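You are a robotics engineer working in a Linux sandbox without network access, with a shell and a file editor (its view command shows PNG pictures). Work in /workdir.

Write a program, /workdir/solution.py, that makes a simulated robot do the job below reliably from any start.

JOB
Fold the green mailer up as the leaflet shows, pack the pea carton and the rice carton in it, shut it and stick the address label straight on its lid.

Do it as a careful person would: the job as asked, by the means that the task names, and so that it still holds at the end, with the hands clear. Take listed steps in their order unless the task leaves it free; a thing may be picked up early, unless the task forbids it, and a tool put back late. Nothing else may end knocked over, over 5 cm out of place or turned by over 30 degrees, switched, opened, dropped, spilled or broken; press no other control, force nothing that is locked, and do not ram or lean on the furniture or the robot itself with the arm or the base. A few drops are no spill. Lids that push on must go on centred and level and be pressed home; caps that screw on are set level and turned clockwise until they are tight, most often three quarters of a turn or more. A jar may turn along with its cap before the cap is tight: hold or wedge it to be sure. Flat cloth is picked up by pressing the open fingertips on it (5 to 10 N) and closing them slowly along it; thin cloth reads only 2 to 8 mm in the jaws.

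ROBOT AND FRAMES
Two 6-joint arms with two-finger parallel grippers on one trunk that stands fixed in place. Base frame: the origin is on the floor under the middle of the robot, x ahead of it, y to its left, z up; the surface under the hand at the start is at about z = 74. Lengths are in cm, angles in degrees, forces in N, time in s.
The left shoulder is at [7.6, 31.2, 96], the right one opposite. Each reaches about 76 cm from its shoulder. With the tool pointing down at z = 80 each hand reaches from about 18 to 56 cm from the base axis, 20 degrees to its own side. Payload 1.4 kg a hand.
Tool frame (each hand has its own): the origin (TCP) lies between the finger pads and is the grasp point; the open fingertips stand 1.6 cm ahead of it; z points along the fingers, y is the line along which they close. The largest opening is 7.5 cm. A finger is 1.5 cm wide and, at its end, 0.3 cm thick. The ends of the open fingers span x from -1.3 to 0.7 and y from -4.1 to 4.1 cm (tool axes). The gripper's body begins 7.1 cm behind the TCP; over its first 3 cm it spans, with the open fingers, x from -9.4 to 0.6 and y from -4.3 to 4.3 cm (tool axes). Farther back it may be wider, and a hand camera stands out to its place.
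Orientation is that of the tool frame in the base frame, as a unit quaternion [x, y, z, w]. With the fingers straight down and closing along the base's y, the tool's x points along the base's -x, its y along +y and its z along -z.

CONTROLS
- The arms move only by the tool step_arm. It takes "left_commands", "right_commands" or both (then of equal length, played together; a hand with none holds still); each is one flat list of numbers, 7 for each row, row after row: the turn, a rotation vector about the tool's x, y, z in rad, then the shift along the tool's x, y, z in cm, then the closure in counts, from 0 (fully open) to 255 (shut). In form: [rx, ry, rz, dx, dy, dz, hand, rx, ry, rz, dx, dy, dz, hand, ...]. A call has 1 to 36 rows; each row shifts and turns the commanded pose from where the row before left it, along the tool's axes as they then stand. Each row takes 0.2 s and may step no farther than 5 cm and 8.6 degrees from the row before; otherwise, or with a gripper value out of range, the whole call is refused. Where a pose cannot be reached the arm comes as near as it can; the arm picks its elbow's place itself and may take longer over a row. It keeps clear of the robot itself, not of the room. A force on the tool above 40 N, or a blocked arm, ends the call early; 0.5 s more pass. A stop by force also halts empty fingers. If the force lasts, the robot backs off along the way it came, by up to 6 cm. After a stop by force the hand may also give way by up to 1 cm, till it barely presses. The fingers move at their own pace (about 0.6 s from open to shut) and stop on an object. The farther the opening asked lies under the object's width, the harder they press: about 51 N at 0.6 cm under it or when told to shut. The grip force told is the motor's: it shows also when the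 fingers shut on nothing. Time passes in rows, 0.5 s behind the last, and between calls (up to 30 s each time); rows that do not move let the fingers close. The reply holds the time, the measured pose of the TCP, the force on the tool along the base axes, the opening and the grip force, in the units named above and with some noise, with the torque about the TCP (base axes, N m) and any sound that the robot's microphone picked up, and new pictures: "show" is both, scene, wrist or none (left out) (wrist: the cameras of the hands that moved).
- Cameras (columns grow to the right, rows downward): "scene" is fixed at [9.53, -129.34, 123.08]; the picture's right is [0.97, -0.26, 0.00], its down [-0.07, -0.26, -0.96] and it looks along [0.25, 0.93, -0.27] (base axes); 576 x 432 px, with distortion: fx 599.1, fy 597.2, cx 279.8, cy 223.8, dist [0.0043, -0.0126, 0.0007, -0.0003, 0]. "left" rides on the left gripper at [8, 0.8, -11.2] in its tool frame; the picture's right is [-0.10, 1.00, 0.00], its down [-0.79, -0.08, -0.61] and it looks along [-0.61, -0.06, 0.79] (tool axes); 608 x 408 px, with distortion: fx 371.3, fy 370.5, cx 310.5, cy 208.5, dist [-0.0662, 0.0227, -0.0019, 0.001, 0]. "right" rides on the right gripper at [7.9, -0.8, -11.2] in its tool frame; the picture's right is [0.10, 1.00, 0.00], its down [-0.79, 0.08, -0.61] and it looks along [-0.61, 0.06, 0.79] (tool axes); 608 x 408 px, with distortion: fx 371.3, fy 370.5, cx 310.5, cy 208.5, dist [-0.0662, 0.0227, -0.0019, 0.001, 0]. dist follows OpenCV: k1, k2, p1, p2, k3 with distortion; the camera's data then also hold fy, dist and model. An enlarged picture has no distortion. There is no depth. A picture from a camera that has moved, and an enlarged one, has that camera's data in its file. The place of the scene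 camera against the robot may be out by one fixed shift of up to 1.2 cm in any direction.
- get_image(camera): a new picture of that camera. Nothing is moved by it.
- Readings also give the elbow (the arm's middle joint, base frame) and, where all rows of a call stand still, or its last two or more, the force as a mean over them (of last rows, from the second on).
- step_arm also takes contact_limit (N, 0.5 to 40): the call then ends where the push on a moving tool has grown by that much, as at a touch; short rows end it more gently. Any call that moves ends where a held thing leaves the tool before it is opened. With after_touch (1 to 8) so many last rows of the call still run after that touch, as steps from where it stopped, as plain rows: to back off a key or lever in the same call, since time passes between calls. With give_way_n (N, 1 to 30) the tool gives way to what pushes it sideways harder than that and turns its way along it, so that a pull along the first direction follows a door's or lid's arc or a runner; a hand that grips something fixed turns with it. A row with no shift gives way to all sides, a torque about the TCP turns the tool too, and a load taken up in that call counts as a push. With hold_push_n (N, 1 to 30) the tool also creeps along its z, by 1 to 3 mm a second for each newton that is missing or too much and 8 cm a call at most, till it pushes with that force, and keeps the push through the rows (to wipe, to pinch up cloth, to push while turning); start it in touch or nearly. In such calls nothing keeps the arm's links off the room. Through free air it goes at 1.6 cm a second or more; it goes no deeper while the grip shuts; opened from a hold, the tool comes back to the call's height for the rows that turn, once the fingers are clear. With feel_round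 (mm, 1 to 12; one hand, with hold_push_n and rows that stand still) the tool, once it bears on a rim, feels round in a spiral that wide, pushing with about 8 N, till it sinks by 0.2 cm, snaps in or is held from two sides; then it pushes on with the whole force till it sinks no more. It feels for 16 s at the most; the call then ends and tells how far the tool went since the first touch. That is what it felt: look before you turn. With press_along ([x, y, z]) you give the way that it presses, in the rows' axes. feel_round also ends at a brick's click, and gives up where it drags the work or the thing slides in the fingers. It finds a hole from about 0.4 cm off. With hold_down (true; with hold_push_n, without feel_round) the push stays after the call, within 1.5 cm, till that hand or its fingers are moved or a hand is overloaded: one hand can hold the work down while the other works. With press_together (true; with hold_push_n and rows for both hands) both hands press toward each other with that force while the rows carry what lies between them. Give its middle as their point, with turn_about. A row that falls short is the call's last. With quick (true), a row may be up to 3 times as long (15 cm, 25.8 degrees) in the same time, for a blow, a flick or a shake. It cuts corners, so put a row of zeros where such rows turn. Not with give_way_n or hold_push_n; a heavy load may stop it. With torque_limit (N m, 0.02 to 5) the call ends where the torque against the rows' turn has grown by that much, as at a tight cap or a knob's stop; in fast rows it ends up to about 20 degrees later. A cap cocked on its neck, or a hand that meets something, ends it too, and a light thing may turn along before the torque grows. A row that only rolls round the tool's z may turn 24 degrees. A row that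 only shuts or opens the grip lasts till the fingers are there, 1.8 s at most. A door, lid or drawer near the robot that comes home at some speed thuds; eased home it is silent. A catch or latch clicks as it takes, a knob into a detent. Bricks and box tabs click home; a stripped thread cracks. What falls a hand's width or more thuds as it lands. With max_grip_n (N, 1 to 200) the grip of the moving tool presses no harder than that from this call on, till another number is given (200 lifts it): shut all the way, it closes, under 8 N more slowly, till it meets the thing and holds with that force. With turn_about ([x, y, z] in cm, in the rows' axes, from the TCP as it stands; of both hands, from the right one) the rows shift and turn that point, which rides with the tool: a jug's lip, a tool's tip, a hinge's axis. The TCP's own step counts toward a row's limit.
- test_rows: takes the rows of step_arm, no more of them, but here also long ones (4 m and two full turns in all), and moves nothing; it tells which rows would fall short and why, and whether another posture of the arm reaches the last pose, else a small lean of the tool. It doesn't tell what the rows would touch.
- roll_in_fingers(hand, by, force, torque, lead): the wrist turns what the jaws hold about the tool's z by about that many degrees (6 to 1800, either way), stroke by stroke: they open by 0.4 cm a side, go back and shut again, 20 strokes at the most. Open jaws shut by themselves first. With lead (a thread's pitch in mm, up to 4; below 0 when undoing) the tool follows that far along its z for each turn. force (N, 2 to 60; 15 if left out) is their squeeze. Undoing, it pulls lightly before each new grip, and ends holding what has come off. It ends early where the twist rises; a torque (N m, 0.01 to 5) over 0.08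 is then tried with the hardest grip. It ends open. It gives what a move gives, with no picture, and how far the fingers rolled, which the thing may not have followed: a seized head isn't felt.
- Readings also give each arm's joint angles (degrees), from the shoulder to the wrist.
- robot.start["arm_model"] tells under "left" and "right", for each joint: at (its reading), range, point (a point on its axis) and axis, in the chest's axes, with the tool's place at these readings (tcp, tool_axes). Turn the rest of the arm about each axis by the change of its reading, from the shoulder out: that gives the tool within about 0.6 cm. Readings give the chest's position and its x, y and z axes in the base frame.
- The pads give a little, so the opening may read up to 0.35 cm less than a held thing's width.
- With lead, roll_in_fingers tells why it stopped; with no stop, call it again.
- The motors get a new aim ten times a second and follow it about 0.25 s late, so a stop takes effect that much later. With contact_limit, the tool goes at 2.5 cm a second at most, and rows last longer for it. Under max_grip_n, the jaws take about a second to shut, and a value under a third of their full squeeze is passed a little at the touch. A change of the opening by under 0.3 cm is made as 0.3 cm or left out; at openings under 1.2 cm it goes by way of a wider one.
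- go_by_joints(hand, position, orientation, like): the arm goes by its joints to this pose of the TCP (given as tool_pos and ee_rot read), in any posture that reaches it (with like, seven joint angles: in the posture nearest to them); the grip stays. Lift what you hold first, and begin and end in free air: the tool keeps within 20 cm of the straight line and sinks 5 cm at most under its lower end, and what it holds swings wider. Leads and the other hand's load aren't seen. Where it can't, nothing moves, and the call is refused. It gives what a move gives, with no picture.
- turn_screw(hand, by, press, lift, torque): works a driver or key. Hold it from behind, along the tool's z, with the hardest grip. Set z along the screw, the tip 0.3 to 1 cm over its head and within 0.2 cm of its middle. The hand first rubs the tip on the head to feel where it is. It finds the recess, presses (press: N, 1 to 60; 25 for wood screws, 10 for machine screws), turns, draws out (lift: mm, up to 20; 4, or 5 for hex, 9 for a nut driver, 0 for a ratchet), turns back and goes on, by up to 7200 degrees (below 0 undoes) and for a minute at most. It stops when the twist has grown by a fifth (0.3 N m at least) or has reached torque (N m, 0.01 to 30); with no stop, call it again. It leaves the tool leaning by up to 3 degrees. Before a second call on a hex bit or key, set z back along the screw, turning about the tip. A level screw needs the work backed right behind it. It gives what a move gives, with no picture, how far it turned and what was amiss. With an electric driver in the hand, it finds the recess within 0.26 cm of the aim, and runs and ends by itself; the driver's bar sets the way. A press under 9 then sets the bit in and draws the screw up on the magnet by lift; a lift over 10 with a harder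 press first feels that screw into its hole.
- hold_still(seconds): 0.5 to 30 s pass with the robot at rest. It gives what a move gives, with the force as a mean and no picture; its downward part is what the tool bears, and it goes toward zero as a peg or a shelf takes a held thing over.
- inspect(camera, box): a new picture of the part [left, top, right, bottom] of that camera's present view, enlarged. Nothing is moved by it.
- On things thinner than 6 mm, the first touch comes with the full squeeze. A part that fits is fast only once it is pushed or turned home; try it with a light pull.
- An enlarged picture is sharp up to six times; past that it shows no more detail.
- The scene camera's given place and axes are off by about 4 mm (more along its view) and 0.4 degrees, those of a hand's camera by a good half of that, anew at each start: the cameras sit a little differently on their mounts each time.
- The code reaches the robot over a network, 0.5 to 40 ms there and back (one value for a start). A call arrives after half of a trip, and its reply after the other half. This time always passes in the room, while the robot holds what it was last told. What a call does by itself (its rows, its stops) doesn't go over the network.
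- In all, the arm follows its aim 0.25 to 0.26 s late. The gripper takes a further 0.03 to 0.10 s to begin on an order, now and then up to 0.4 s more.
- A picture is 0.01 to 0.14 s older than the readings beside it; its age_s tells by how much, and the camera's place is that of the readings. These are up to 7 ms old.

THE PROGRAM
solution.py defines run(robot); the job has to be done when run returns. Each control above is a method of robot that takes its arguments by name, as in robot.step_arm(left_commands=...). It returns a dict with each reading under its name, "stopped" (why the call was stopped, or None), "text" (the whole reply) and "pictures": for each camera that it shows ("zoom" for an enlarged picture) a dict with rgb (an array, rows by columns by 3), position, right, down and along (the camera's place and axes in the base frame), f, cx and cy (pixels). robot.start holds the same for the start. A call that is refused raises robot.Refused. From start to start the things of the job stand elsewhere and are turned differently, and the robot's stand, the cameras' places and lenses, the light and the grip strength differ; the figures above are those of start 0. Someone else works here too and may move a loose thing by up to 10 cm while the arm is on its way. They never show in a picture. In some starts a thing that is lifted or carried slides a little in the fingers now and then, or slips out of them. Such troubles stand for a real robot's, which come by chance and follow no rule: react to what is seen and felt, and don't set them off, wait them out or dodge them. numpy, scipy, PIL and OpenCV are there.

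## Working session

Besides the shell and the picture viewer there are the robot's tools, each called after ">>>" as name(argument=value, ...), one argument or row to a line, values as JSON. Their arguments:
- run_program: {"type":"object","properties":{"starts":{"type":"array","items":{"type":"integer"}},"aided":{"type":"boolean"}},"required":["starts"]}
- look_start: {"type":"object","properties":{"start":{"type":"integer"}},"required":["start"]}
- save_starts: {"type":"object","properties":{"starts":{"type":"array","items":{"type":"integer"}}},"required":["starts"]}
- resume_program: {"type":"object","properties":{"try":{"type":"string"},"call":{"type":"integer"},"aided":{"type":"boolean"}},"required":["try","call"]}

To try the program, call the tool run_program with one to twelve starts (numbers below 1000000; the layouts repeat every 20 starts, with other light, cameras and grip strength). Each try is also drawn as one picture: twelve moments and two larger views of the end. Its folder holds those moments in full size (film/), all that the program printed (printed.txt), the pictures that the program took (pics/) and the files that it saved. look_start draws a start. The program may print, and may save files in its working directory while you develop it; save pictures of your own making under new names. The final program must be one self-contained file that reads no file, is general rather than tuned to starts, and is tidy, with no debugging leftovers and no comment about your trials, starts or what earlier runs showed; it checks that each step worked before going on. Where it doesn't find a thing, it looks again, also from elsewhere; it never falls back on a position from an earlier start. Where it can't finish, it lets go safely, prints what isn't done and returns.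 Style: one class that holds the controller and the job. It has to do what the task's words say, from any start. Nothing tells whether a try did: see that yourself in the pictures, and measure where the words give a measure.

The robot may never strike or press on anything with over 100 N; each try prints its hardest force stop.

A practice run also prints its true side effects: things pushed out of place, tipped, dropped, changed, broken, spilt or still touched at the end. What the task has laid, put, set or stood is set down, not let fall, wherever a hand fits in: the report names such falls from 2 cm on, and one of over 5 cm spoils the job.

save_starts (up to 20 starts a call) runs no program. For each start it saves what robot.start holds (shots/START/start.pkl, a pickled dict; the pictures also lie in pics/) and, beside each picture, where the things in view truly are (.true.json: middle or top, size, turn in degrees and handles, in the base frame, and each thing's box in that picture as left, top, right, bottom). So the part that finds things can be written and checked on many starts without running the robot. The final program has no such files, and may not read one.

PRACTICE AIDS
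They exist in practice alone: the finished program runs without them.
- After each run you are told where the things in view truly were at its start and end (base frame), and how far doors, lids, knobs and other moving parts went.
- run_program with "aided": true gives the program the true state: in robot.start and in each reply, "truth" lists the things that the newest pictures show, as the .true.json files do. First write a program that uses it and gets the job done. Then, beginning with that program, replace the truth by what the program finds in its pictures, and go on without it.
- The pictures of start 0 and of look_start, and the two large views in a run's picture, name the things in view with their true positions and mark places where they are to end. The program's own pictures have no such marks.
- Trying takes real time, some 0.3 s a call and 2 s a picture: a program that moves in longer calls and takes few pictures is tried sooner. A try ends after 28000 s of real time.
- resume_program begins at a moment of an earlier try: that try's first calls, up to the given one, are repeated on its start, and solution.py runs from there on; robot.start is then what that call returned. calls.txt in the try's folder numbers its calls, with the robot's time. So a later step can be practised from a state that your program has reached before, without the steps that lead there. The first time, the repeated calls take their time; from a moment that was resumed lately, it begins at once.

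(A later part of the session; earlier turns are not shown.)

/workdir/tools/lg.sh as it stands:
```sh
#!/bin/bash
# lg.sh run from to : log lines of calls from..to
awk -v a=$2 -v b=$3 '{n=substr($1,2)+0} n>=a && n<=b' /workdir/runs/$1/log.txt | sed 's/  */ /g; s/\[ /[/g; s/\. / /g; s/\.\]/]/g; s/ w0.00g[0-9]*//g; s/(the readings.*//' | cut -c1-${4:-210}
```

```bash
cd /workdir; cat src/e_pack.py
```

```text
    # ------------------------------------------------------------------ packing

    def carton_grip(self, carton):
        """Set the frame under a carton, facing the way that the left hand takes it best; give the hand's axes."""
        choices = []
        for yaw in (carton['yaw'], carton['yaw'] + 180):
            self.set_frame(dict(carton, yaw=yaw), carton['z'] - CARTON[2] / 2)
            for roll in (0, 4, -4, 8, -8, 12, -12, 16, -16):
                axes = rx(roll) @ lean(30)
                misses = [self.shortfall('left', via(point, axes, tip=0)) for point in ((-1, 0, 2), (-2, 0, 10))]
                outward = max(0, carton['y'] - 12 * sind(yaw) - 52)
                choices.append((30 * misses[0][0] + 8 * misses[1][0] + abs(roll) + 2 * abs(misses[0][1][5]) + outward,
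                                yaw, roll))
        _, yaw, roll = min(choices)
        self.set_frame(dict(carton, yaw=yaw), carton['z'] - CARTON[2] / 2)
        return rx(roll) @ lean(30)

    def pick_carton(self, kind):
        """Take a carton across its width and lift it; give its state as it lay, or None."""
        carton = self.find(kind)
        axes = self.carton_grip(carton)
        self.move([via((-3, 0, 15), axes, 7.5, tip=0), via((-1.5, 0, 7), axes, 7.5, rows=4, tip=0)])
        seen = self.see_thing([self.view('left')], kind, carton)
        if not seen or np.hypot(seen['x'] - carton['x'], seen['y'] - carton['y']) > 2.5:
            self.move([via((-3, 0, 15), axes, 7.5, tip=0)])
            return None
        heading = np.degrees(np.arctan2(self.axes[1, 0], self.axes[0, 0]))
        self.set_frame(dict(seen, yaw=heading + (seen['yaw'] - heading + 90) % 180 - 90), seen['z'] - CARTON[2] / 2)
        self.move([via((-1, 0, 5.5), axes, 7.5, tip=0), via((-1, 0, 2), axes, 7.5, rows=4, tip=0)])
        self.move([via((-1, 0, 2), axes, rows=6, tip=0)], grip=25)
        if abs(self.width() - CARTON[1]) > 0.6:
            self.move([via((-1, 0, 2), axes, 7.5, rows=4, tip=0), via((-3, 0, 15), axes, 7.5, tip=0)], grip=200)
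            return None
        self.carrying = kind
        self.move([via((-1, 0, 5), axes, rows=3, tip=0), via((-2, 0, 10.5), axes, tip=0)])
        return seen

    def carton_in_hand(self, kind):
        """How far along the fingers' plane the carried carton lies from where it was taken: shift and pitch."""
        middle = self.origin + self.axes @ MIRROR @ (self.tip() + (1, 0, -0.6))
        guess = dict(x=middle[0], y=middle[1], z=middle[2] - TABLE, yaw=self.mailer['yaw'])
        state, doubt, agreeing = self.fit([self.view(camera) for camera in SLOT], kind, guess,
                                          dict(x=1, y=0.4, z=0.8, yaw=3, pitch=10, roll=5))
        if agreeing < 25 or doubt['pitch'] > 3 or doubt['x'] > 0.4:
            return np.zeros(3), 0.0
        shift = self.axes.T @ (vec(state['x'], state['y'], TABLE + state['z']) - middle)
        return np.clip(shift, -2, 2) * (1, 0, 1), np.clip(state['pitch'], -15, 15)

    def is_packed(self, kind):
        """Whether the carton's top shows inside the mailer."""
        patch = np.array([[(u, v, 3.1) for u in np.arange(-3, 3.1)] for v in np.arange(-8, 8.1, 0.5)])
        for hand in HANDS:
            view = self.view(hand)
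            coloured = self.sample(self.colours(view, kind)[1], self.project(view, patch @ self.axes.T + self.origin))
            if (coloured > 0).sum() > 30:
                return True
        return False

    def pack(self, kind, v, attempt):
        self.use('left')
        self.loose = {}
        if attempt and self.is_packed(kind):
            return True
        self.move([via((-3, -26, 19), lean(10, 0, 30), 7.5)], [ASIDE])
        if self.pick_carton(kind):
            self.set_frame(self.mailer)
            self.move([via((-2.5, -16, 11.5), lean(30), force=(0, 0, 1), tip=0),
                       via((-1.2, v, 10.5), lean(30), rows=3, force=(0, 0, 1), tip=0)])
            if abs(self.width() - CARTON[1]) < 0.6:
                shift, pitch = self.carton_in_hand(kind)
                axes, offset = lean(30 + pitch), ry(-pitch) @ (vec(-1, 0, 0.6) - shift)

                def over(u, z, width=0.0, rows=3, force=0.0):
                    return via(vec(u, v, z) + offset, axes, width, rows=rows, force=(0, 0, force), tip=0)

                self.move([over(0, 7.7, force=1), over(0, 2.6, rows=5, force=1), over(0.4, 1.7, force=-2),
                           over(0.4, 1.7, rows=2, force=-2)])
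                self.carrying = None
                self.move([over(0.4, 1.8, 6.5, 4), over(-0.5, 8.5, 6.5)], grip=200)
        self.carrying = None
        self.move(self.rise(self.work, 17, width=7.5), grip=200)
        self.look()
        return self.is_packed(kind)

    # ------------------------------------------------------------------ shutting

    @staticmethod
    def on_lid(opening, along, ahead, v):
        """A point so far along the lid and so far before its inside, with the lid open by an angle."""
        return vec(6.15 - along * cosd(opening) - ahead * sind(opening), v,
                   5.5 + along * sind(opening) - ahead * cosd(opening))

    def opening(self):
        """How far the lid is open. It stands upright unless it is plainly seen to lean forward."""
        return 90 - self.mailer.get('lid', 0) * (self.mailer.get('lid', 0) > 5)

    def crease_wings(self, attempt):
        """Pinch both wings of the upright lid and turn them forward."""
        def wing(angle, width=0.0, back=0.0, rows=2, down=0.0):
            axes = rz(-angle) @ lean(0, 48, 90)
            point = self.on_lid(90, 7, 2 * sind(angle), -9.3 - 2 * cosd(angle)) - back * axes[:, 2]
            return via(point, axes, width, rows=rows, force=(0, 0, -down))

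        wings = [hand + ' wing' for hand in HANDS]
        self.loose = {'lid': (-10, 20), **dict.fromkeys(wings, (0, 80))}
        start = max(0.0, min(self.mailer.get(name, 0) for name in wings))
        self.both([wing(start, 5, 9), wing(start, 5, 4), wing(start, 5, rows=3), wing(start, rows=4), wing(start)])
        self.both([wing(angle, down=2) for angle in np.linspace(start, 70, 5)[1:]])
        for first, second in (HANDS, HANDS[::-1]):
            self.move(**{first: [wing(85, down=2), wing(102, down=2), wing(102, down=2, rows=10), wing(85), wing(68)],
                         second: [wing(68, down=2)]})
        self.both([wing(60), wing(60, 4, rows=3), wing(60, 4, 6)])
        self.look(**dict.fromkeys(wings, 54))
        return all(self.mailer[name] > 30 for name in wings)

    def hold_carton(self, work):
        """The other hand holds the packed box down by a carton while the working hand starts on its way."""
        self.move(work, [via((-5, -15, 16), HOLDING), via((-3, -6.2, 13), HOLDING)])
        self.press(self.other, (-2, -3.4, 3.1), HOLDING, 14, 5)

    def see_wings(self):
        """Measure the wings from straight ahead of the lid, where they show against the table."""
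        ahead = via((-4, -2, 23), lean(25), 7.5)
        self.move([via((-5, -12, 23), lean(20, 0, 20), 7.5), ahead, dict(ahead, rows=3)], [ASIDE])
        self.see_mailer([self.view(self.work)], {'lid': (-20, 40), **{hand + ' wing': (40, 110) for hand in HANDS}}, 3, 6)
        self.move([via((-5, -15, 21), lean(15, 5, 50), 7.5)])

    def fold_wing(self, hand, attempt):
        """Squeeze a wing nearly flat against the lid, so that it springs back to square."""
        self.use(hand)
        self.loose = {}

        def wing(angle, gap, force=0.0, radius=(2.6, 2.0, 3.0)[attempt % 3], out=0.0, rows=3):
            ahead = radius * sind(angle) - 0.15 * cosd(angle)
            point = self.on_lid(opening, 7.2, ahead, -9.3 - radius * cosd(angle) - 0.15 * sind(angle) - out)
            return via(point, lean(90 - opening, 60, 90), ahead + 0.15 + gap, 1, rows, (0, force * sind(angle), 0))

        opening = self.opening()
        self.hold_carton([via((0, -24, 17), lean(5, 45, 90), 4)])
        self.move([wing(48, 1.3, out=8, rows=2), wing(48, 1.6, out=1.7, rows=2), wing(55, 1.6, rows=2),
                   wing(75, 1.5, 3.5), wing(95, 1.3, 6.5), wing(115, 0.8, 7), wing(135, 0.3, 7, 2.9),
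                   wing(150, 0, 6, 3.2), wing(160, 0, 6, 3.2)], grip=20)
        squeezed = 0.7 < self.width() < 2.4
        self.wait(2)
        # The fingertip leaves close to the crease, since its pad would drag the wing open again by the edge.
        self.move([wing(150, 0.1, 2, 2.8), wing(130, 0.4, 1, 2.4), wing(110, 0.8, 0, 2.2), wing(92, 1.5, 0, 2.2),
                   wing(90, 1.9, 0, 2.2, 2.5, 2), wing(90, 1.9, 0, 2.2, 6, 2)], grip=200)
        self.move(other=self.rise(self.other))
        self.look(**{hand + ' wing': 90 if squeezed else 55})
        self.see_wings()
        return self.mailer[hand + ' wing'] > 83

    def crease_flap(self, attempt):
        """Pinch the tuck flap from the side and fold it forward, leaning the lid back meanwhile."""
        self.use('right' if self.mailer['y'] < -4 else 'left')
        self.loose = {'flap': (0, 80), 'lid': (-20, 20)}

        def flap(angle, opening=90.0, width=0.0, out=0.0, rows=2, inward=0.0, back=0.0):
            point = self.on_lid(opening, 12 + 2.8 * cosd(angle), 2.8 * sind(angle), -6.2 - out)
            force = inward * vec(cosd(opening), 0, -sind(opening)) + back * vec(sind(opening), 0, cosd(opening))
            return via(point, ry(opening - angle - 90) @ lean(0, 50, 90), width, rows=rows, force=force)

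        start, rest = max(0.0, self.mailer.get('flap', 0)), self.opening()
        self.hold_carton([via((2, -22, 21), lean(0, 45, 90), 5)])
        self.move([flap(start, rest, 5, 10), flap(start, rest, 5, 4), flap(start, rest, 5, rows=3),
                   flap(start, rows=4), flap(start)])
        pinched = self.width() > 0.1
        if pinched:
            self.move([flap(start + part * (108 - start), 90 + 30 * part, inward=2, back=5 * min(1, 0.3 + 2 * part))
                       for part in np.linspace(0.15, 1, 6)])
            self.wait(3)
            self.move([flap(88, 108, back=1.5), flap(68, 94), flap(54, 86)])
            start = 54
        self.move([flap(start, 88, 3, rows=4), flap(start, 88, 3, 6)])
        self.move(other=self.rise(self.other))
        self.look(flap=start)
        return pinched

    def hold_side(self, work):
        """The other hand holds the box down by a side wall, clear of the lid; give the way on which it leaves."""
        holding = lean(0, 58)
        way = [via((-5, -16, 16), holding), via((-5, -12.5, 9), holding)]
        self.move(work, way)
        self.press(self.other, (-5, -9.2, LID_TOP), holding, 10, 2)
        return [via((-5, -9.2, LID_TOP + 0.3), holding, rows=3)] + way[::-1]

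    def pull_box(self):
        """Slide a packed box that has been pushed away back into reach, by a carton."""
        x = max(40.5, self.edge + 9)
        self.hold_carton([ASIDE])
        end = self.tip(self.other) + self.local(self.other, self.origin + (x - self.mailer['x'], 0, 0))
        self.move(other=[via(end, HOLDING, rows=12, force=(-6, 0, -10))])
        self.move(other=self.rise(self.other))
        self.look(x=x)

    def lift_lid(self):
        """Hook a lid that has sprung half open under its flap and lean it far back."""
        start = max(90 - self.mailer['lid'], 25)

        def under(opening, ahead=3.5):
            forward = np.interp(opening, (40, 110), (68, 50))
            return via(self.on_lid(opening, 12, ahead, 0), lean(forward, 40, 90), rows=2)

        self.loose = {'lid': (-20, 90), 'flap': (40, 100)}
        leaving = self.hold_side([via((-10, -14, 19), lean(35, 40, 90))])
        self.move([via(self.on_lid(start, 12, 4, 0) + (-8, -4, 2), lean(55, 55, 90)), under(start, 4)]
                  + [under(opening) for opening in np.linspace(start, 125, 7)[1:]])
        self.wait(5)
        self.move([under(opening) for opening in (105, 85, 65, 50)]
                  + [via(self.on_lid(50, 12, 4, 0) + (-7, -7, 1), lean(55, 55, 90)),
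                     via((-10, -18, 19), lean(25, 30, 90))])
        self.move(other=leaving)
        self.look(lid=0, flap=50)

    def carry_lid(self):
        """Astride the lid's ridge, bend the flap under and carry the lid down; give the opening that is left.

        Each step starts from where the fingers have got to, so that the ridge keeps its depth in the jaws.
        """
        def astride(opening, angle, inward=0.0, closing=0.0, wider=0.0, above=0.0):
            forward, ahead = np.clip(56 - opening, 0, 36), 3.1 * sind(angle) - 0.15 * cosd(angle)
            point = self.on_lid(opening, 12 + 3.1 * cosd(angle) + 0.15 * sind(angle) + above, ahead, -2)
            force = inward * vec(cosd(opening), 0, -sind(opening)) - closing * vec(sind(opening), 0, cosd(opening))
            return via(point, lean(forward, 36, 90), (ahead + 0.15) / sind(opening + forward) + wider, 1, 3, force)

        def measured():
            """The lid's opening and the flap's angle, as the two fingertips give them."""
            place, axes = self.pose(self.work)
            front, rear = sorted((self.local(self.work, place + axes @ vec(0, side * self.width() / 2, 1.6))
                                  - self.on_lid(0, 0, 0, 0) for side in (1, -1)), key=lambda tip: tip[0])
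            opening = np.degrees(np.arctan2(rear[2], -rear[0])) - 1
            ahead, _, along = ry(90 - opening) @ front * (-1, 1, 1)
            return opening, np.degrees(np.arctan2(ahead, along - 12)) - 3

        def from_hinge():
            """How far the front fingertip is from the lid's hinge, and the opening that goes with its place."""
            u, _, z = self.tip() - self.on_lid(0, 0, 0, 0)
            return np.hypot(u, z), np.degrees(np.arctan2(z, -u)) + 15

        start = max(self.opening(), 45)
        leaving = self.hold_side([via((0, -14, 25), lean(5, 40, 90), 5)])
        self.move([astride(start, 55, wider=2.4, above=3.5), astride(start, 55, wider=2.4),
                   astride(start, 75, 3, wider=1.7), astride(start, 92, 5, wider=1.2),
                   astride(start - 2, 104, 6, wider=0.9)])
        for inward in (7.5, 9, 11):
            radius, opening = from_hinge()
            if radius > 11.65:
                self.move([astride(opening, 110, inward, -0.27 * inward, wider=0.9)])
        (opening, angle), inward = measured(), 5.5
        # A hinge that was folded before gives way by itself and needs no push at first.
        closing = np.interp(start - opening, (2, 12), (2, -1))
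        for step in range(14 if from_hinge()[0] > 10.3 else 0):
            before, goal = opening, min(108 + 4 * step, 116)
            self.move([astride(max(opening - 11, 13), goal, inward, closing)])
            opening, angle = measured()
            wedged = self.reading[self.work + '_grasp_force'] > 1.3
            if opening < 16.5 or start > 80 and step and 45 < opening < 60 and not wedged:
                break
            closing = np.clip(closing + 0.2 * (min(9, before - 14) - before + opening),
                              np.interp(opening, (40, 60), (1, -1.5)), 5.5)
            inward = np.clip(inward + 0.12 * (goal - angle), 0, np.interp(opening, (20, 60), (3.5, 7)))
            if opening < 47:
                # From here on the box is not held, and a harder push would slide it away.
                inward = min(inward, (1.8 + closing * sind(opening)) / cosd(opening))
                if leaving:
                    self.move([astride(opening, goal, inward, closing)], leaving)
                    leaving = []
        return opening

    def shut_lid(self, attempt):
        """Tuck the lid in with one hand and press it home with the other."""
        self.use('right' if self.mailer['y'] < -4 else 'left')
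        if 36 < self.mailer['lid'] < 66:
            self.lift_lid()
        if attempt and self.mailer['lid'] < 14:
            if self.mailer['x'] > 43.5:
                self.pull_box()
            self.see_wings()
            for hand in HANDS:
                if self.mailer[hand + ' wing'] < 83:
                    self.fold_wing(hand, attempt)
            self.mailer['flap'] = 52
            self.crease_flap(attempt)
        self.loose = {'lid': (0, 90), 'flap': (40, 100)}
        pressing = lean(5, 36, 90)
        tucked = self.mailer['lid'] >= 66 or self.carry_lid() < 21
        if tucked:
            self.move(other=[via((-2, -13, 15), pressing), via((-2.5, -6.3, 11), pressing),
                             via((-2.5, -6.3, 7.5), pressing, rows=4, force=(0, 0, -2))])
        self.move(self.rise(self.work, 12 if tucked else 22, 3.5, self.width() + 0.8) + [ASIDE])
        for _ in range(3 * bool(tucked)):
            # The push is eased first, so that a flap that stands on the cartons springs forward to the front wall.
            self.move(other=[via((-2.5, -6.3, z), pressing, rows=rows, force=(0, 0, -force))
                             for z, rows, force in ((8.6, 3, 0), (8.6, 3, 0), (LID_TOP, 7, 15), (LID_TOP, 4, 15))])
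            if self.tip(self.other)[2] < 6.1:
                break
        self.move(other=self.rise(self.other))
        self.look(lid=90 if tucked else 30, flap=90 if tucked else 70)
        return self.mailer['lid'] > 80

    # ------------------------------------------------------------------ label

    def label_grip(self, v):
        """The lean with which the hand gets at the label's loose end without meeting its own arm."""
        choices = []
        for forward in (45, 35, 25):
            for inward, yaw in ((27, -90), (18, -90), (9, -90), (0, -90), (40, 90), (55, 90), (70, 90)):
                axes, lower = lean(forward, inward, yaw), np.sign(yaw)
                way = [via((-5.5, v, 8), axes, 4, lower), via((-5.5, v, -2), axes, 4, lower),
                       via((-1, v, 1), turn(TWIST_AXIS, -17) @ axes), via((-2, v, 8), axes)]
                miss = max(weight * self.shortfall('right', point)[0] for weight, point in zip((0.3, 1, 1, 0.3), way))
                choices.append((10 * miss + 0.15 * (45 - forward) + 0.05 * abs(inward - 27), (forward, inward, yaw), way))
        choices.sort(key=lambda choice: choice[0])
        return next((grip for _, grip, way in choices if self.is_free('right', way)), choices[0][1])

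    def peel_label(self, v):
        """Pinch the label's loose end at v and twist it off the feeder.

        Gives v, the hand's inward lean and yaw, and where the label's origin lies in the tool, or None.
        """
        label = self.find('label')
        self.set_frame(label, label['z'])
        forward, inward, yaw = self.label_grip(v)
        axes, back, lower = lean(forward, inward, yaw), vec(-sind(forward), 0, cosd(forward)), np.sign(yaw)
        low = -1.4 * cosd(forward) / sind(forward)
        width = min((1.4 - low) / sind(forward), 7.5)
        self.move([via((-5.5, v, 8), axes, width, lower), via((-5.5, v, 2), axes, width, lower, 4)])
        seen = self.see_thing([self.view('right')], 'label', label)
        if not seen or np.hypot(seen['x'] - label['x'], seen['y'] - label['y']) > 2:
            self.move([via((-5.5, v, 10), axes, width, lower)])
            return None
        self.set_frame(seen, seen['z'])
        self.move([via((-5, v, low), axes, width, lower, 2), via((-1.95, v, low), axes, width, lower, 3),
                   via((-1.75, v, 1), axes, width - 1, lower, 4), via(1.4 * back + (0, v, 0), axes, 0.6, rows=5),
                   via(1.2 * back + (0, v, 0), axes, 0.6, rows=2, force=-back)])
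        point = self.tip()
        self.move([via(point, axes, 0.6, rows=2), via(point, axes, rows=7)])
        point, (tcp, tool) = self.tip(), self.pose('right')
        for twist in (-11, -17, -24, 19):
            self.move([via(point + (0, 0, 0.3), turn(TWIST_AXIS, twist) @ axes, rows=5) for _ in range(2)]
                      + [via(point + (0, 0, 1.8), axes, rows=rows) for rows in (5, 2)])
            if self.tip()[2] - point[2] > 1.2:
                self.move([via(point + (-1, 0, 8), axes)])
                return v, inward, yaw, tool.T @ (self.origin - tcp)
            self.move([via(point, axes, rows=3)])
        self.move([via(point, axes, 2, rows=4), via(point + 5 * back, axes, 2, rows=3), via((-5.5, v, 10), axes, 2)])
        return None

    def label_in_hand(self, origin):
        """The state of the carried label, or None if it isn't there."""
        views, (tcp, tool) = [self.view('left'), self.view('scene')], self.pose('right')
        x, y, z = tcp + tool @ origin - (0, 0, TABLE)
        guesses = [dict(x=x, y=y, z=z, yaw=self.mailer['yaw'] - 4, pitch=pitch, roll=-7 * (pitch > 0), bend=35 - pitch)
                   for pitch in range(-50, 61, 10)]
        guesses.sort(key=lambda guess: self.cover(views, 'label', guess) @ (-1, 1))
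        free = dict(x=0.5, y=0.7, z=0.5, yaw=4, pitch=10, roll=4, bend=10)
        state = max((self.fit(views, 'label', guess, free) for guess in guesses[:3]), key=lambda fitted: fitted[2])[0]
        return state if self.cover(views[:1], 'label', state)[0] > 20 else None

    def stick_label(self, attempt):
        """Lay the label on the lid, far edge first, and press it on with the other hand."""
        self.use('right')
        self.loose = {'lid': (60, 90)}
        self.move([via((-3, -26, 19), lean(10, 0, 20), 7.5)], [ASIDE])
        self.peeled = self.peeled or self.peel_label((-2.2, -3.3)[attempt % 2])
        self.set_frame(self.mailer)
        if not self.peeled:
            return False
        v, inward, yaw, origin = self.peeled
        hinge = vec(-1.4, -2, LID_TOP)
        forward = min(range(58, 35, -5), key=lambda angle: -0.05 * angle + sum(
            self.shortfall('right', via(hinge + (-1, v, z), lean(angle, inward, yaw)))[0] for z in (0.5, 8)))
        axes, back = lean(forward, inward, yaw), vec(-sind(forward), 0, cosd(forward))
        self.move([via(hinge + (-1, -12, 11), lean(45, inward, yaw)), via(hinge + (-1, v, 8), axes, rows=6)],
                  [via((1, -12, 25), lean(0, 27, 85), 7.5)])
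        label = self.label_in_hand(origin)
        if label is None:
            self.peeled = None
            self.move([via(hinge + (-1, -14, 12), lean(30, inward, yaw))], [ASIDE])
            return False
        straighten = rx(-np.clip(label['roll'], -8, 8)) @ rz(self.mailer['yaw'] + 2 - label['yaw'])
        grip = straighten @ (self.tip() - self.local('right', vec(label['x'], label['y'], TABLE + label['z'])))
        axes = straighten @ axes

        def laid(angle, above=0.0, force=0.0):
            point = hinge + grip + vec(6.15 * (1 - cosd(angle)), 0, 6.15 * sind(angle) + above)
            return via(point, axes, rows=3, force=(0, 0, -force))

        def dab(u, v, axes):
            return [via((u, v, LID_TOP + up), axes, rows=rows, force=(0, 0, -force)) for up, rows, force in (
                (2, 1, 0), (0, 2, 0), (0, 3, 8), (0, 2, 8), (0, 2, 0), (2, 1, 0))]

        pitch, pressing = max(label['pitch'], 0), lean(0, 42, 90)
        self.move([laid(pitch, 1.5)] + [laid(angle, 0.1) for angle in np.linspace(pitch, 0, 4)] + [laid(0, force=1)],
                  [via((3, -8, 15), pressing)])
        self.move(other=[via((1.8, 2, 12.5), pressing)]
                  + [point for spot in ((1.8, 2), (3.4, 2), (0.6, -1.4)) for point in dab(*spot, pressing)])
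        self.press(self.other, (0.8, 2, LID_TOP), pressing, 10, 2)
        point = self.tip()
        self.move([via(point, axes, 1, rows=4), via(point + 4.5 * back, axes, 1, rows=5),
                   via((-10, -12, 15), lean(40, inward, yaw), 1), via((-6, -24, 18), lean(15, 16, 0), 7.5), ASIDE])
        self.move(other=self.rise(self.other, 8))
        for spots in (((3.2, -1.4), (3.2, 5.4), (0.2, 5.4)), ((-3, 5.4), (-3, 2), (-3, -1.4))):
            self.move(other=[point for spot in spots for point in dab(*spot, lean(8, 25, 90))])
        self.move(other=self.rise(self.other))
        self.look()
        x, y, _ = self.origin + self.axes @ hinge
        stuck = self.see_thing([self.view(hand) for hand in HANDS], 'label',
                               dict(x=x, y=y, z=LID_TOP, yaw=self.mailer['yaw']))
        if stuck and abs(stuck['yaw'] - self.mailer['yaw']) > 10:
            print('The label is stuck on, but not straight.')
        return stuck is not None

    # ------------------------------------------------------------------ the job

    def steps(self):
        """What isn't done if the step fails, the step with its arguments, and how often it is tried."""
        return [('the blank does not lie ready', self.place_blank, (), 5),
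                ('the front wall is not raised', self.raise_front, (), 3),
                ('the front wall does not stand', self.fold_front, (), 3),
                ('the back wall does not stand', self.fold_back, (), 3),
                ('the right ears are not folded in', self.fold_ears, ('right',), 3),
                ('the left ears are not folded in', self.fold_ears, ('left',), 3),
                ('the left side is not locked', self.fold_side, ('left',), 4),
                ('the right side is not locked', self.fold_side, ('right',), 4),
                ('the pea carton is not packed', self.pack, ('pea', 3.9), 5),
                ('the rice carton is not packed', self.pack, ('rice', -3.9), 5),
                ('the lid wings are not creased', self.crease_wings, (), 3),
                ('the right lid wing is not folded', self.fold_wing, ('right',), 3),
                ('the left lid wing is not folded', self.fold_wing, ('left',), 3),
                ('the tuck flap is not folded', self.crease_flap, (), 3),
                ('the lid is not shut', self.shut_lid, (), 4),
                ('the label is not stuck on', self.stick_label, (), 4)]

    def succeeds(self, step, arguments, attempt):
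        """Try a step once; after a stop, get clear and see where the mailer is."""
        try:
            return step(*arguments, attempt)
        except (RuntimeError, self.robot.Refused):
            self.retreat()
            self.look()
            return False

    def run(self):
        undone = 'the things of the job are not found'
        try:
            self.survey()
            for undone, step, arguments, tries in self.steps():
                if not any(self.succeeds(step, arguments, attempt) for attempt in range(tries)):
                    raise RuntimeError('the step failed each time')
        except (RuntimeError, ValueError, self.robot.Refused) as reason:
            self.retreat()
            print(f'Not finished: {undone} ({reason}); the steps after that are not done.')
```

```bash
cd /workdir; cat src/b_ctrl.py
```

```text
    # ------------------------------------------------------------------ kinematics

    def read_chain(self, hand):
        model, chest = self.robot.start['arm_model'][hand], vec(*self.robot.start['chest position'])
        axes = np.array(model['axis'], float)[JOINTS]
        return dict(at=np.radians(model['at'])[JOINTS], range=np.radians(model['range'])[JOINTS],
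                    points=np.array(model['point'])[JOINTS] + chest, tcp=chest + model['tcp'],
                    axes=axes / np.linalg.norm(axes, axis=1)[:, None],
                    tool=Rotation.from_matrix(np.array(model['tool_axes']).T).as_matrix())

    def forward(self, hand, joints):
        """The tool's place and axes, and a point and the axis of each joint."""
        chain = self.chain[hand]
        turned, shift, points, axes = np.eye(3), np.zeros(3), [], []
        for point, axis, angle in zip(chain['points'], chain['axes'], np.degrees(joints - chain['at'])):
            points.append(turned @ point + shift)
            axes.append(turned @ axis)
            step = turn(axis, angle)
            shift = shift + turned @ (point - step @ point)
            turned = turned @ step
        return turned @ chain['tcp'] + shift, turned @ chain['tool'], np.array(points), np.array(axes)

    def inverse(self, hand, place, tool, joints, lead=0.0):
        """Joints that come nearest to a pose, and how far short they fall in cm and in degrees."""
        limits = self.chain[hand]['range'] + (self.zeros(hand) - lead)[:, None]
        low = limits[:, 0] + np.radians([3, 3, 26, 2.5, 3, 3])
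        high = limits[:, 1] - np.radians([3, 3, 3, 2.5, 3, 3])
        joints, place = np.clip(joints, low, high), place - self.shift(hand)
        for _ in range(30):
            at, axes, points, joint_axes = self.forward(hand, joints)
            error = np.r_[place - at, 6 * rotvec(tool @ axes.T)]
            jacobian = np.vstack([np.cross(joint_axes, at - points).T, 6 * joint_axes.T])
            damping = (0.2 + 12 * min(np.linalg.norm(error), 1)) * np.eye(6)
            for _ in range(2):
                step = np.linalg.solve(jacobian.T @ jacobian + damping, jacobian.T @ error)
                blocked = ((joints <= low) & (step < 0)) | ((joints >= high) & (step > 0))
                if not blocked.any():
                    break
                jacobian[:, blocked] = 0
            size = np.abs(step).max()
            joints = np.clip(joints + step * 0.3 / max(size, 0.3), low, high)
            if size < 2e-3:
                break
        return joints, np.linalg.norm(error[:3]), np.degrees(np.linalg.norm(error[3:]) / 6)

    def shortfall(self, hand, waypoint):
        """How badly the arm misses a waypoint, and the joints that it would take."""
        goal = self.in_base(hand, waypoint)
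        way = goal['place'] - self.chain[hand]['points'][0]
        joints = np.r_[np.arctan2(way[1], way[0]) * self.chain[hand]['axes'][0][2], HOME[1:]]
        for _ in range(4):
            joints, cm, degrees = self.inverse(hand, goal['place'], goal['axes'], joints)
        return cm + degrees / 3, joints

    def zeros(self, hand):
        return np.radians(self.calibration[SLOT[hand]:SLOT[hand] + 6])

    def shift(self, hand):
        """What has to be added to the tool's place that the true joints give."""
        drift = self.forward(hand, HOME + self.zeros(hand))[0] - self.forward(hand, HOME)[0]
        return self.calibration[SLOT[hand] + 12:SLOT[hand] + 15] - drift

    def slopes(self, hand, joints):
        """How the tool shifts, in cm, and turns for a degree at each joint."""
        tcp, _, points, axes = self.forward(hand, joints + self.zeros(hand))
        return np.vstack([np.radians(np.cross(axes, tcp - points)).T, axes.T])

    def read_joints(self, hand):
        return np.radians(self.reading[hand + '_joint angles'])[JOINTS]

    def read_pose(self, hand):
        return vec(*self.reading[hand + '_tool_pos']), Rotation.from_quat(self.reading[hand + '_ee_rot']).as_matrix()

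    def pose(self, hand):
        """Where the tool truly is: its reading, corrected by the calibration."""
        place, axes = self.read_pose(hand)
        read = self.forward(hand, self.read_joints(hand))
        true = self.forward(hand, self.read_joints(hand) + self.zeros(hand))
        return place + true[0] - read[0] + self.shift(hand), true[1] @ read[1].T @ axes

    # ------------------------------------------------------------------ motion

    def set_frame(self, thing, z=0.0):
        self.origin, self.axes = vec(thing['x'], thing['y'], TABLE + z), rz(thing['yaw'])

    def use(self, hand):
        self.work, self.other = hand, HANDS[hand == 'left']

    def in_base(self, hand, waypoint):
        if 'place' in waypoint:
            return waypoint
        side = MIRROR if hand == 'left' else np.eye(3)
        axes, offset = self.axes @ side @ waypoint['axes'] @ side, side @ waypoint['offset']
        return dict(waypoint, axes=axes, offset=offset, force=self.axes @ side @ waypoint['force'],
                    place=self.origin + self.axes @ side @ waypoint['point'] - axes @ offset)

    def local(self, hand, point):
        """A point of the base frame in the terms of this hand's waypoints."""
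        return (MIRROR if hand == 'left' else np.eye(3)) @ self.axes.T @ (point - self.origin)

    def tip(self, hand=None):
        """Where the point of the hand is that its last waypoint was given for."""
        hand = hand or self.work
        place, axes = self.pose(hand)
        return self.local(hand, place + axes @ self.aim[hand]['offset'])

    def width(self, hand=None):
        return self.reading[(hand or self.work) + '_width']

    def restart(self, hand, sent=None):
        """Plan on from where the hand stands."""
        place, axes = self.pose(hand)
        before = self.aim.get(hand, dict(width=self.width(hand), offset=vec(0, 0, 1.6)))
        self.aim[hand] = dict(before, place=place, axes=axes, force=np.zeros(3), rows=1)
        self.sent[hand] = sent or self.read_pose(hand)
        self.joints[hand] = self.last[hand] = self.read_joints(hand) + self.zeros(hand)
        self.lead[hand], self.friction[hand] = np.zeros(6), np.zeros(6)
        self.unsure.add(hand)

    def command(self, hand, goal):
        """The pose to ask for so that the soft arm comes to the goal and pushes with its force."""
        joints = self.inverse(hand, goal['place'], goal['axes'], self.joints[hand], self.lead[hand])[0]
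        place, axes, points, joint_axes = self.forward(hand, joints)
        levers = np.cross(joint_axes, place + axes @ goal['offset'] - points)
        spring = levers @ goal['force'] / 100 / STIFFNESS
        spring /= max(1, np.linalg.norm(spring @ levers) / 8.5, np.linalg.norm(spring @ joint_axes) / 0.26)
        self.friction[hand] = np.clip(self.friction[hand] + (joints + spring - self.last[hand]) / 0.007, -1, 1)
        self.joints[hand], self.last[hand] = joints, joints + spring
        self.lead[hand] = spring + self.friction[hand] * FRICTION + SAG
        return self.forward(hand, joints + self.lead[hand] - self.zeros(hand))[:2]

    def plan(self, ways):
        """Rows for each hand, and the waypoint that each row leads to."""
        rows, leads_to = {hand: [] for hand in ways}, []
        for index in range(max(len(way) for way in ways.values())):
            count, legs = 1, {}
            for hand, way in ways.items():
                start, end = self.aim[hand], way[min(index, len(way) - 1)]
                twist = np.degrees(rotvec(start['axes'].T @ end['axes']))
                legs[hand], self.aim[hand] = (start, end, twist), end
                shift = end['place'] - start['place']
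                lands = (end['place'] + end['axes'] @ end['offset'])[2] < TABLE + 1.3
                count = int(np.ceil(max(count, end['rows'] if index < len(way) else 1, np.linalg.norm(twist) / 7,
                                        np.linalg.norm(shift) / 3, -shift[2] * lands / 0.7,
                                        np.linalg.norm(end['force'] - start['force']) / 5)))
            for part in np.arange(1, count + 1) / count:
                steps, before = {}, dict(self.last)
                for hand, (start, end, twist) in legs.items():
                    goal = {key: start[key] + part * (end[key] - start[key])
                            for key in ('place', 'width', 'offset', 'force')}
                    place, axes = self.command(hand, dict(goal, axes=start['axes'] @ spin(part * twist)))
                    steps[hand] = (place - self.sent[hand][0], rotvec(self.sent[hand][1].T @ axes),
                                   round(255 * (1 - np.clip(goal['width'], 0, 7.5) / 7.5)))
                split = 1 + int(max(max(np.linalg.norm(shift) / 4.8, np.linalg.norm(twist) / 0.145,
                                        np.max(abs(self.last[hand] - before[hand]) / PACE[int(legs[hand][1]['rows'] > 1)]))
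                                    for hand, (shift, twist, _) in steps.items()))
                leads_to += [index] * split
                for hand, (shift, twist, closure) in steps.items():
                    for _ in range(split):
                        place, axes = self.sent[hand]
                        rows[hand].append([*twist / split, *axes.T @ shift / split, closure])
                        self.sent[hand] = place + shift / split, axes @ spin(np.degrees(twist / split))
        return rows, leads_to

    def move(self, work=(), other=(), grip=None, resumed=0, **named):
        """Take the hands through their waypoints together.

        After a jolt a hand that holds the work presses again, a little less, and the move goes on more
        slowly. Raises RuntimeError where that doesn't help.
        """
        named = {**named, **{hand: way for hand, way in ((self.work, work), (self.other, other)) if way}}
        ways = {hand: [self.in_base(hand, point) for point in way] for hand, way in named.items()}
        rows, leads_to = self.plan(ways)
        for first in range(0, len(leads_to), 36):
            order = {hand + '_commands': np.ravel(rows[hand][first:first + 36]).tolist() for hand in ways}
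            self.reading = self.robot.step_arm(show='none', **order, **({'max_grip_n': grip} if grip else {}))
            self.heard += self.reading['text']
            stopped = self.reading['stopped']
            short = re.search(r'out of reach.*?row (\d+)', self.reading['text'])
            if not stopped and not short:
                continue
            holding = {hand: self.aim[hand] for hand in HANDS if hand not in ways}
            row = short if not stopped else re.search(r'row (\d+)', stopped)
            row = min(first + (int(row.group(1)) - 1 if row else 0), len(leads_to) - 1)
            for hand in ways:
                self.restart(hand)
                self.aim[hand]['width'] = 7.5 * (1 - rows[hand][row][6] / 255)
            for hand in holding if stopped else ():
                self.restart(hand)
            if resumed > 2 or stopped and ('blocked' in stopped or 'left the tool' in stopped and self.carrying):
                raise RuntimeError(stopped or 'a pose is out of reach')
            for hand, aim in holding.items():
                if stopped and aim['force'].any():
                    self.move(resumed=resumed + 1, **{hand: [dict(aim, rows=5, force=0.85 * aim['force'])]})
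            index = leads_to[row] + (not stopped)
            if index <= leads_to[-1]:
                rest = {hand: way[min(index, len(way) - 1):] for hand, way in ways.items()}
                self.move(grip=grip, resumed=resumed + 1,
                          **{hand: [dict(way[0], rows=way[0]['rows'] + 2)] + way[1:] for hand, way in rest.items()})
            return

    def is_free(self, hand, way):
        """Whether the robot finds that the arm can pass the waypoints without meeting itself."""
        rows, (place, axes) = [], self.sent[hand]
        for goal in (self.in_base(hand, point) for point in way):
            rows += [*rotvec(axes.T @ goal['axes']), *axes.T @ (goal['place'] - place), 0]
            place, axes = goal['place'], goal['axes']
        return 'would meet' not in self.robot.test_rows(**{hand + '_commands': [float(x) for x in rows]})['text']

    def both(self, way):
        self.move(left=way, right=way)

    def wait(self, seconds):
        self.reading = self.robot.hold_still(seconds=seconds)

    def resync(self):
        """In free air, give each hand whose commanded pose is in doubt an absolute one."""
        for hand in sorted(self.unsure):
            place, axes = self.read_pose(hand)
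            place = place + vec(0, 0, 0.5)
            try:
                self.reading = self.robot.go_by_joints(
                    hand=hand, position=place.tolist(), like=list(self.reading[hand + '_joint angles']),
                    orientation=Rotation.from_matrix(axes).as_quat().tolist())
            except self.robot.Refused:
                continue
            self.restart(hand, (place, axes))
            self.unsure.discard(hand)

    def rise(self, hand, height=14.0, back=0.0, width=None):
        """Waypoints that take the push off a hand, draw it back along its fingers and lift it."""
        place, axes = self.pose(hand)
        here = dict(self.aim[hand], place=place, axes=axes, force=np.zeros(3), rows=3)
        here['width'] = here['width'] if width is None else width
        place = place - back * axes[:, 2] + vec(0, 0, 1.5)
        high = vec(place[0], place[1], max(place[2], TABLE + height))
        return [here, dict(here, place=place, rows=2), dict(here, place=high, rows=1)]

    def park(self):
        """Take both hands up beside the mailer, from where their cameras see it."""
        x, y, yaw = (self.mailer[key] for key in ('x', 'y', 'yaw'))
        self.set_frame(dict(x=np.clip(x, 36, 44), y=np.clip(y, -12, 12), yaw=np.clip(yaw, -8, 8)))
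        self.both([PARK])
        self.resync()
        self.set_frame(self.mailer)

    def retreat(self):
        """Let go of whatever is pinched and get clear of the work."""
        for _ in range(2):
            try:
                self.move(grip=200, **{hand: self.rise(hand, 19, 4, min(7.5, self.width(hand) + 1.5))
                                       for hand in HANDS})
                self.carrying = None
                return self.park()
            except (RuntimeError, self.robot.Refused):
                for hand in HANDS:
                    self.restart(hand)

    def press(self, hand, point, axes, force, above=9.0):
        """Come down on a point with shut fingers and keep pushing on it."""
        point = vec(*point)
        self.move(**{hand: [via(point + (0, 0, above), axes), via(point + (0, 0, 2), axes)]})
        self.move(**{hand: [via(point, axes, rows=3), via(point, axes, rows=5, force=(0, 0, -force))]})
```

```bash
cd /workdir; grep -n "" runs/112_start128/log.txt | wc -l; tools/lg.sh 112_start128 322 385 170
```

```text
318
[322] shut_lid R[-3.3 -7.2 12.7] d[0.1 0.1 0.1] F[-1 0 -2] a1 
[323] park.both L[-3.1 -18.9 19 ] d[-0.1 0.1 0 ] F[-6 -3 -2] w7.47g0 a0 R[-2.8 -19.1 19.1] d[0.2 -0.1 0.1] F[2 1 -2] w7.47g0 a1 
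[326] LOOK True err 0.20 -0.16 0.0 lid=94 tf=84 b=0 || true fw=89 bw=91 lid=91 tf=89 lbe=90 lfe=90 lw=90 lt=88 li=91 lG=91 rbe=90? rfe=90? rw=90 rt=90 ri=89 rG=91 | 41.1 
[326] DONE shut_lid fw=89 bw=91 lid=91 tf=89 lbe=90 lfe=90 lw=90 lt=88 li=91 lG=91 rbe=90? rfe=90? rw=90 rt=90 ri=89 rG=91 | 41.1 0.3 1
[326] STEP 15 stick_label 0 t 705.2 real 1498
[327] stick_label L[-4 -24.9 17 ] d[-0 0.1 -0 ] F[4 0 2] w7.47g0 a0 R[-2.9 -26.2 18.9] d[0.1 -0.2 -0.1] F[-7 0 -2] w7.47g0 a0 
[328] look_down_at R[-4.4 0.3 27.7] d[0.1 0.3 -0.2] F[0 2 1] w7.47g0 a7 
[329] THING label err [-0.12 0.22 0.05] -0.1 true [29.2, -31.1, 82.4] -91.0 0 {}
[344] move R[-2.8 -1.6 6.4] d[0 0 0] F[1 1 0] w7.47g0 a0 right hand out of reach, approached as far as the arm can: row 1 (row 1: the arm would meet the robot's body; 
[344] peel_label R[-2.8 -1.6 6.4] d[0 0 0] F[1 1 0] w7.47g0 a0 right hand out of reach, approached as far as the arm can: row 1 (row 1: the arm would meet the robot's bod
[345] THING label None [29.2, -31.1, 82.4]
[346] peel_label R[-2.3 -2.3 7.6] d[3.2 -0.1 -2.4] F[2 -4 -1] w7.47g0 a55 
[346] FAILED stick_label fw=89 bw=91 lid=91 tf=89 lbe=90? lfe=90? lw=90 lt=88 li=91 lG=91 rbe=90? rfe=90? rw=90 rt=90 ri=89 rG=91? | 41.1 0.3 1
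[346] STEP 15 stick_label 1 t 722.4 real 1528
[347] stick_label L[-4.1 -24.9 17 ] d[0 0 0] F[2 0 0] w7.47g0 a0 R[-15.5 -33.2 19.8] d[0 0 0] F[0 -2 3] w7.47g0 a0 right hand out of reach, approached as far as the arm c
[348] look_down_at R[-4.7 -0.1 28.2] d[-0.2 -0.1 0.3] F[1 -1 -2] w7.47g0 a7 
[349] THING label err [-0.1 0.3 0.06] 0.3 true [29.2, -31.1, 82.4] -91.0 0 {}
[364] move R[-3.2 -1.8 6.4] d[0 0 0] F[1 0 1] w7.47g0 a0 right hand out of reach, approached as far as the arm can: row 1 (row 1: the arm would meet the robot's body; 
[364] peel_label R[-3.2 -1.8 6.4] d[0 0 0] F[1 0 1] w7.47g0 a0 right hand out of reach, approached as far as the arm can: row 1 (row 1: the arm would meet the robot's bod
[365] THING label None [29.2, -31.1, 82.4]
[366] peel_label R[-2.6 -3 7.5] d[2.9 0.3 -2.5] F[-2 -1 -3] w7.47g0 a54 
[366] FAILED stick_label fw=89 bw=91 lid=91 tf=89 lbe=90? lfe=90? lw=90 lt=88 li=91 lG=91 rbe=90? rfe=90? rw=90 rt=90 ri=89 rG=91? | 41.1 0.3 1
[366] STEP 15 stick_label 2 t 739.1 real 1555
[367] STOP stopped in row 3 (right hand): the arm was blocked (forearm on the robot's body); the commanded pose is now the measured one
[367] stick_label L[-4.1 -25 17 ] d[0 0 0] F[0 0 1] w7.47g0 a0 R[-15.4 -33.7 19.6] d[0 0 0] F[0 0 0] w7.47g0 a0 right hand out of reach, approached as far as the arm can:
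[367] RAISED stopped in row 3 (right hand): the arm was blocked (forearm on the robot's body); the commanded pose is now the measured one
[370] move L[-4.3 -25.6 20.4] d[0 0 0] F[-1 0 -2] w7.47g0 a0 R[-16.1 -34.7 20.2] d[0 0 0] F[3 -3 -1] w7.47g0 a0 right hand out of reach, approached as far as the arm can:
[370] retreat L[-4.3 -25.6 20.4] d[0 0 0] F[-1 0 -2] w7.47g0 a0 R[-16.1 -34.7 20.2] d[0 0 0] F[3 -3 -1] w7.47g0 a0 right hand out of reach, approached as far as the arm c
[371] park.both L[-3.8 -25.1 20.9] d[0 0 0] F[-4 -1 -2] w7.47g0 a0 R[-15.7 -34.5 20.3] d[0 0 0] F[3 -1 6] w7.47g0 a0 right hand out of reach, approached as far as the arm
[374] STOP stopped in row 6 (right hand): the arm was blocked (forearm on the robot's body); the commanded pose is now the measured one
[374] park.both L[-3.3 -23.1 20.4] d[0 0 0] F[2 1 1] w7.47g0 a0 R[-12.1 -30.3 19.6] d[0 0 0] F[0 1 1] w7.47g0 a0 right hand out of reach, approached as far as the arm can
[375] retreat L[-4 -24 25.9] d[0 -0.1 0.2] F[0 1 -2] w7.47g0 a1 R[-14.6 -33.1 21.3] d[0.3 0.1 0.1] F[-2 -3 -3] w7.47g0 a9 
[376] park.both L[-3 -19.1 19.1] d[0 -0.1 0.1] F[1 -1 1] w7.47g0 a0 R[-4.4 -19.4 19.3] d[-1.4 -0.4 0.3] F[-3 0 2] w7.47g0 a113 
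[378] END 753.6
```

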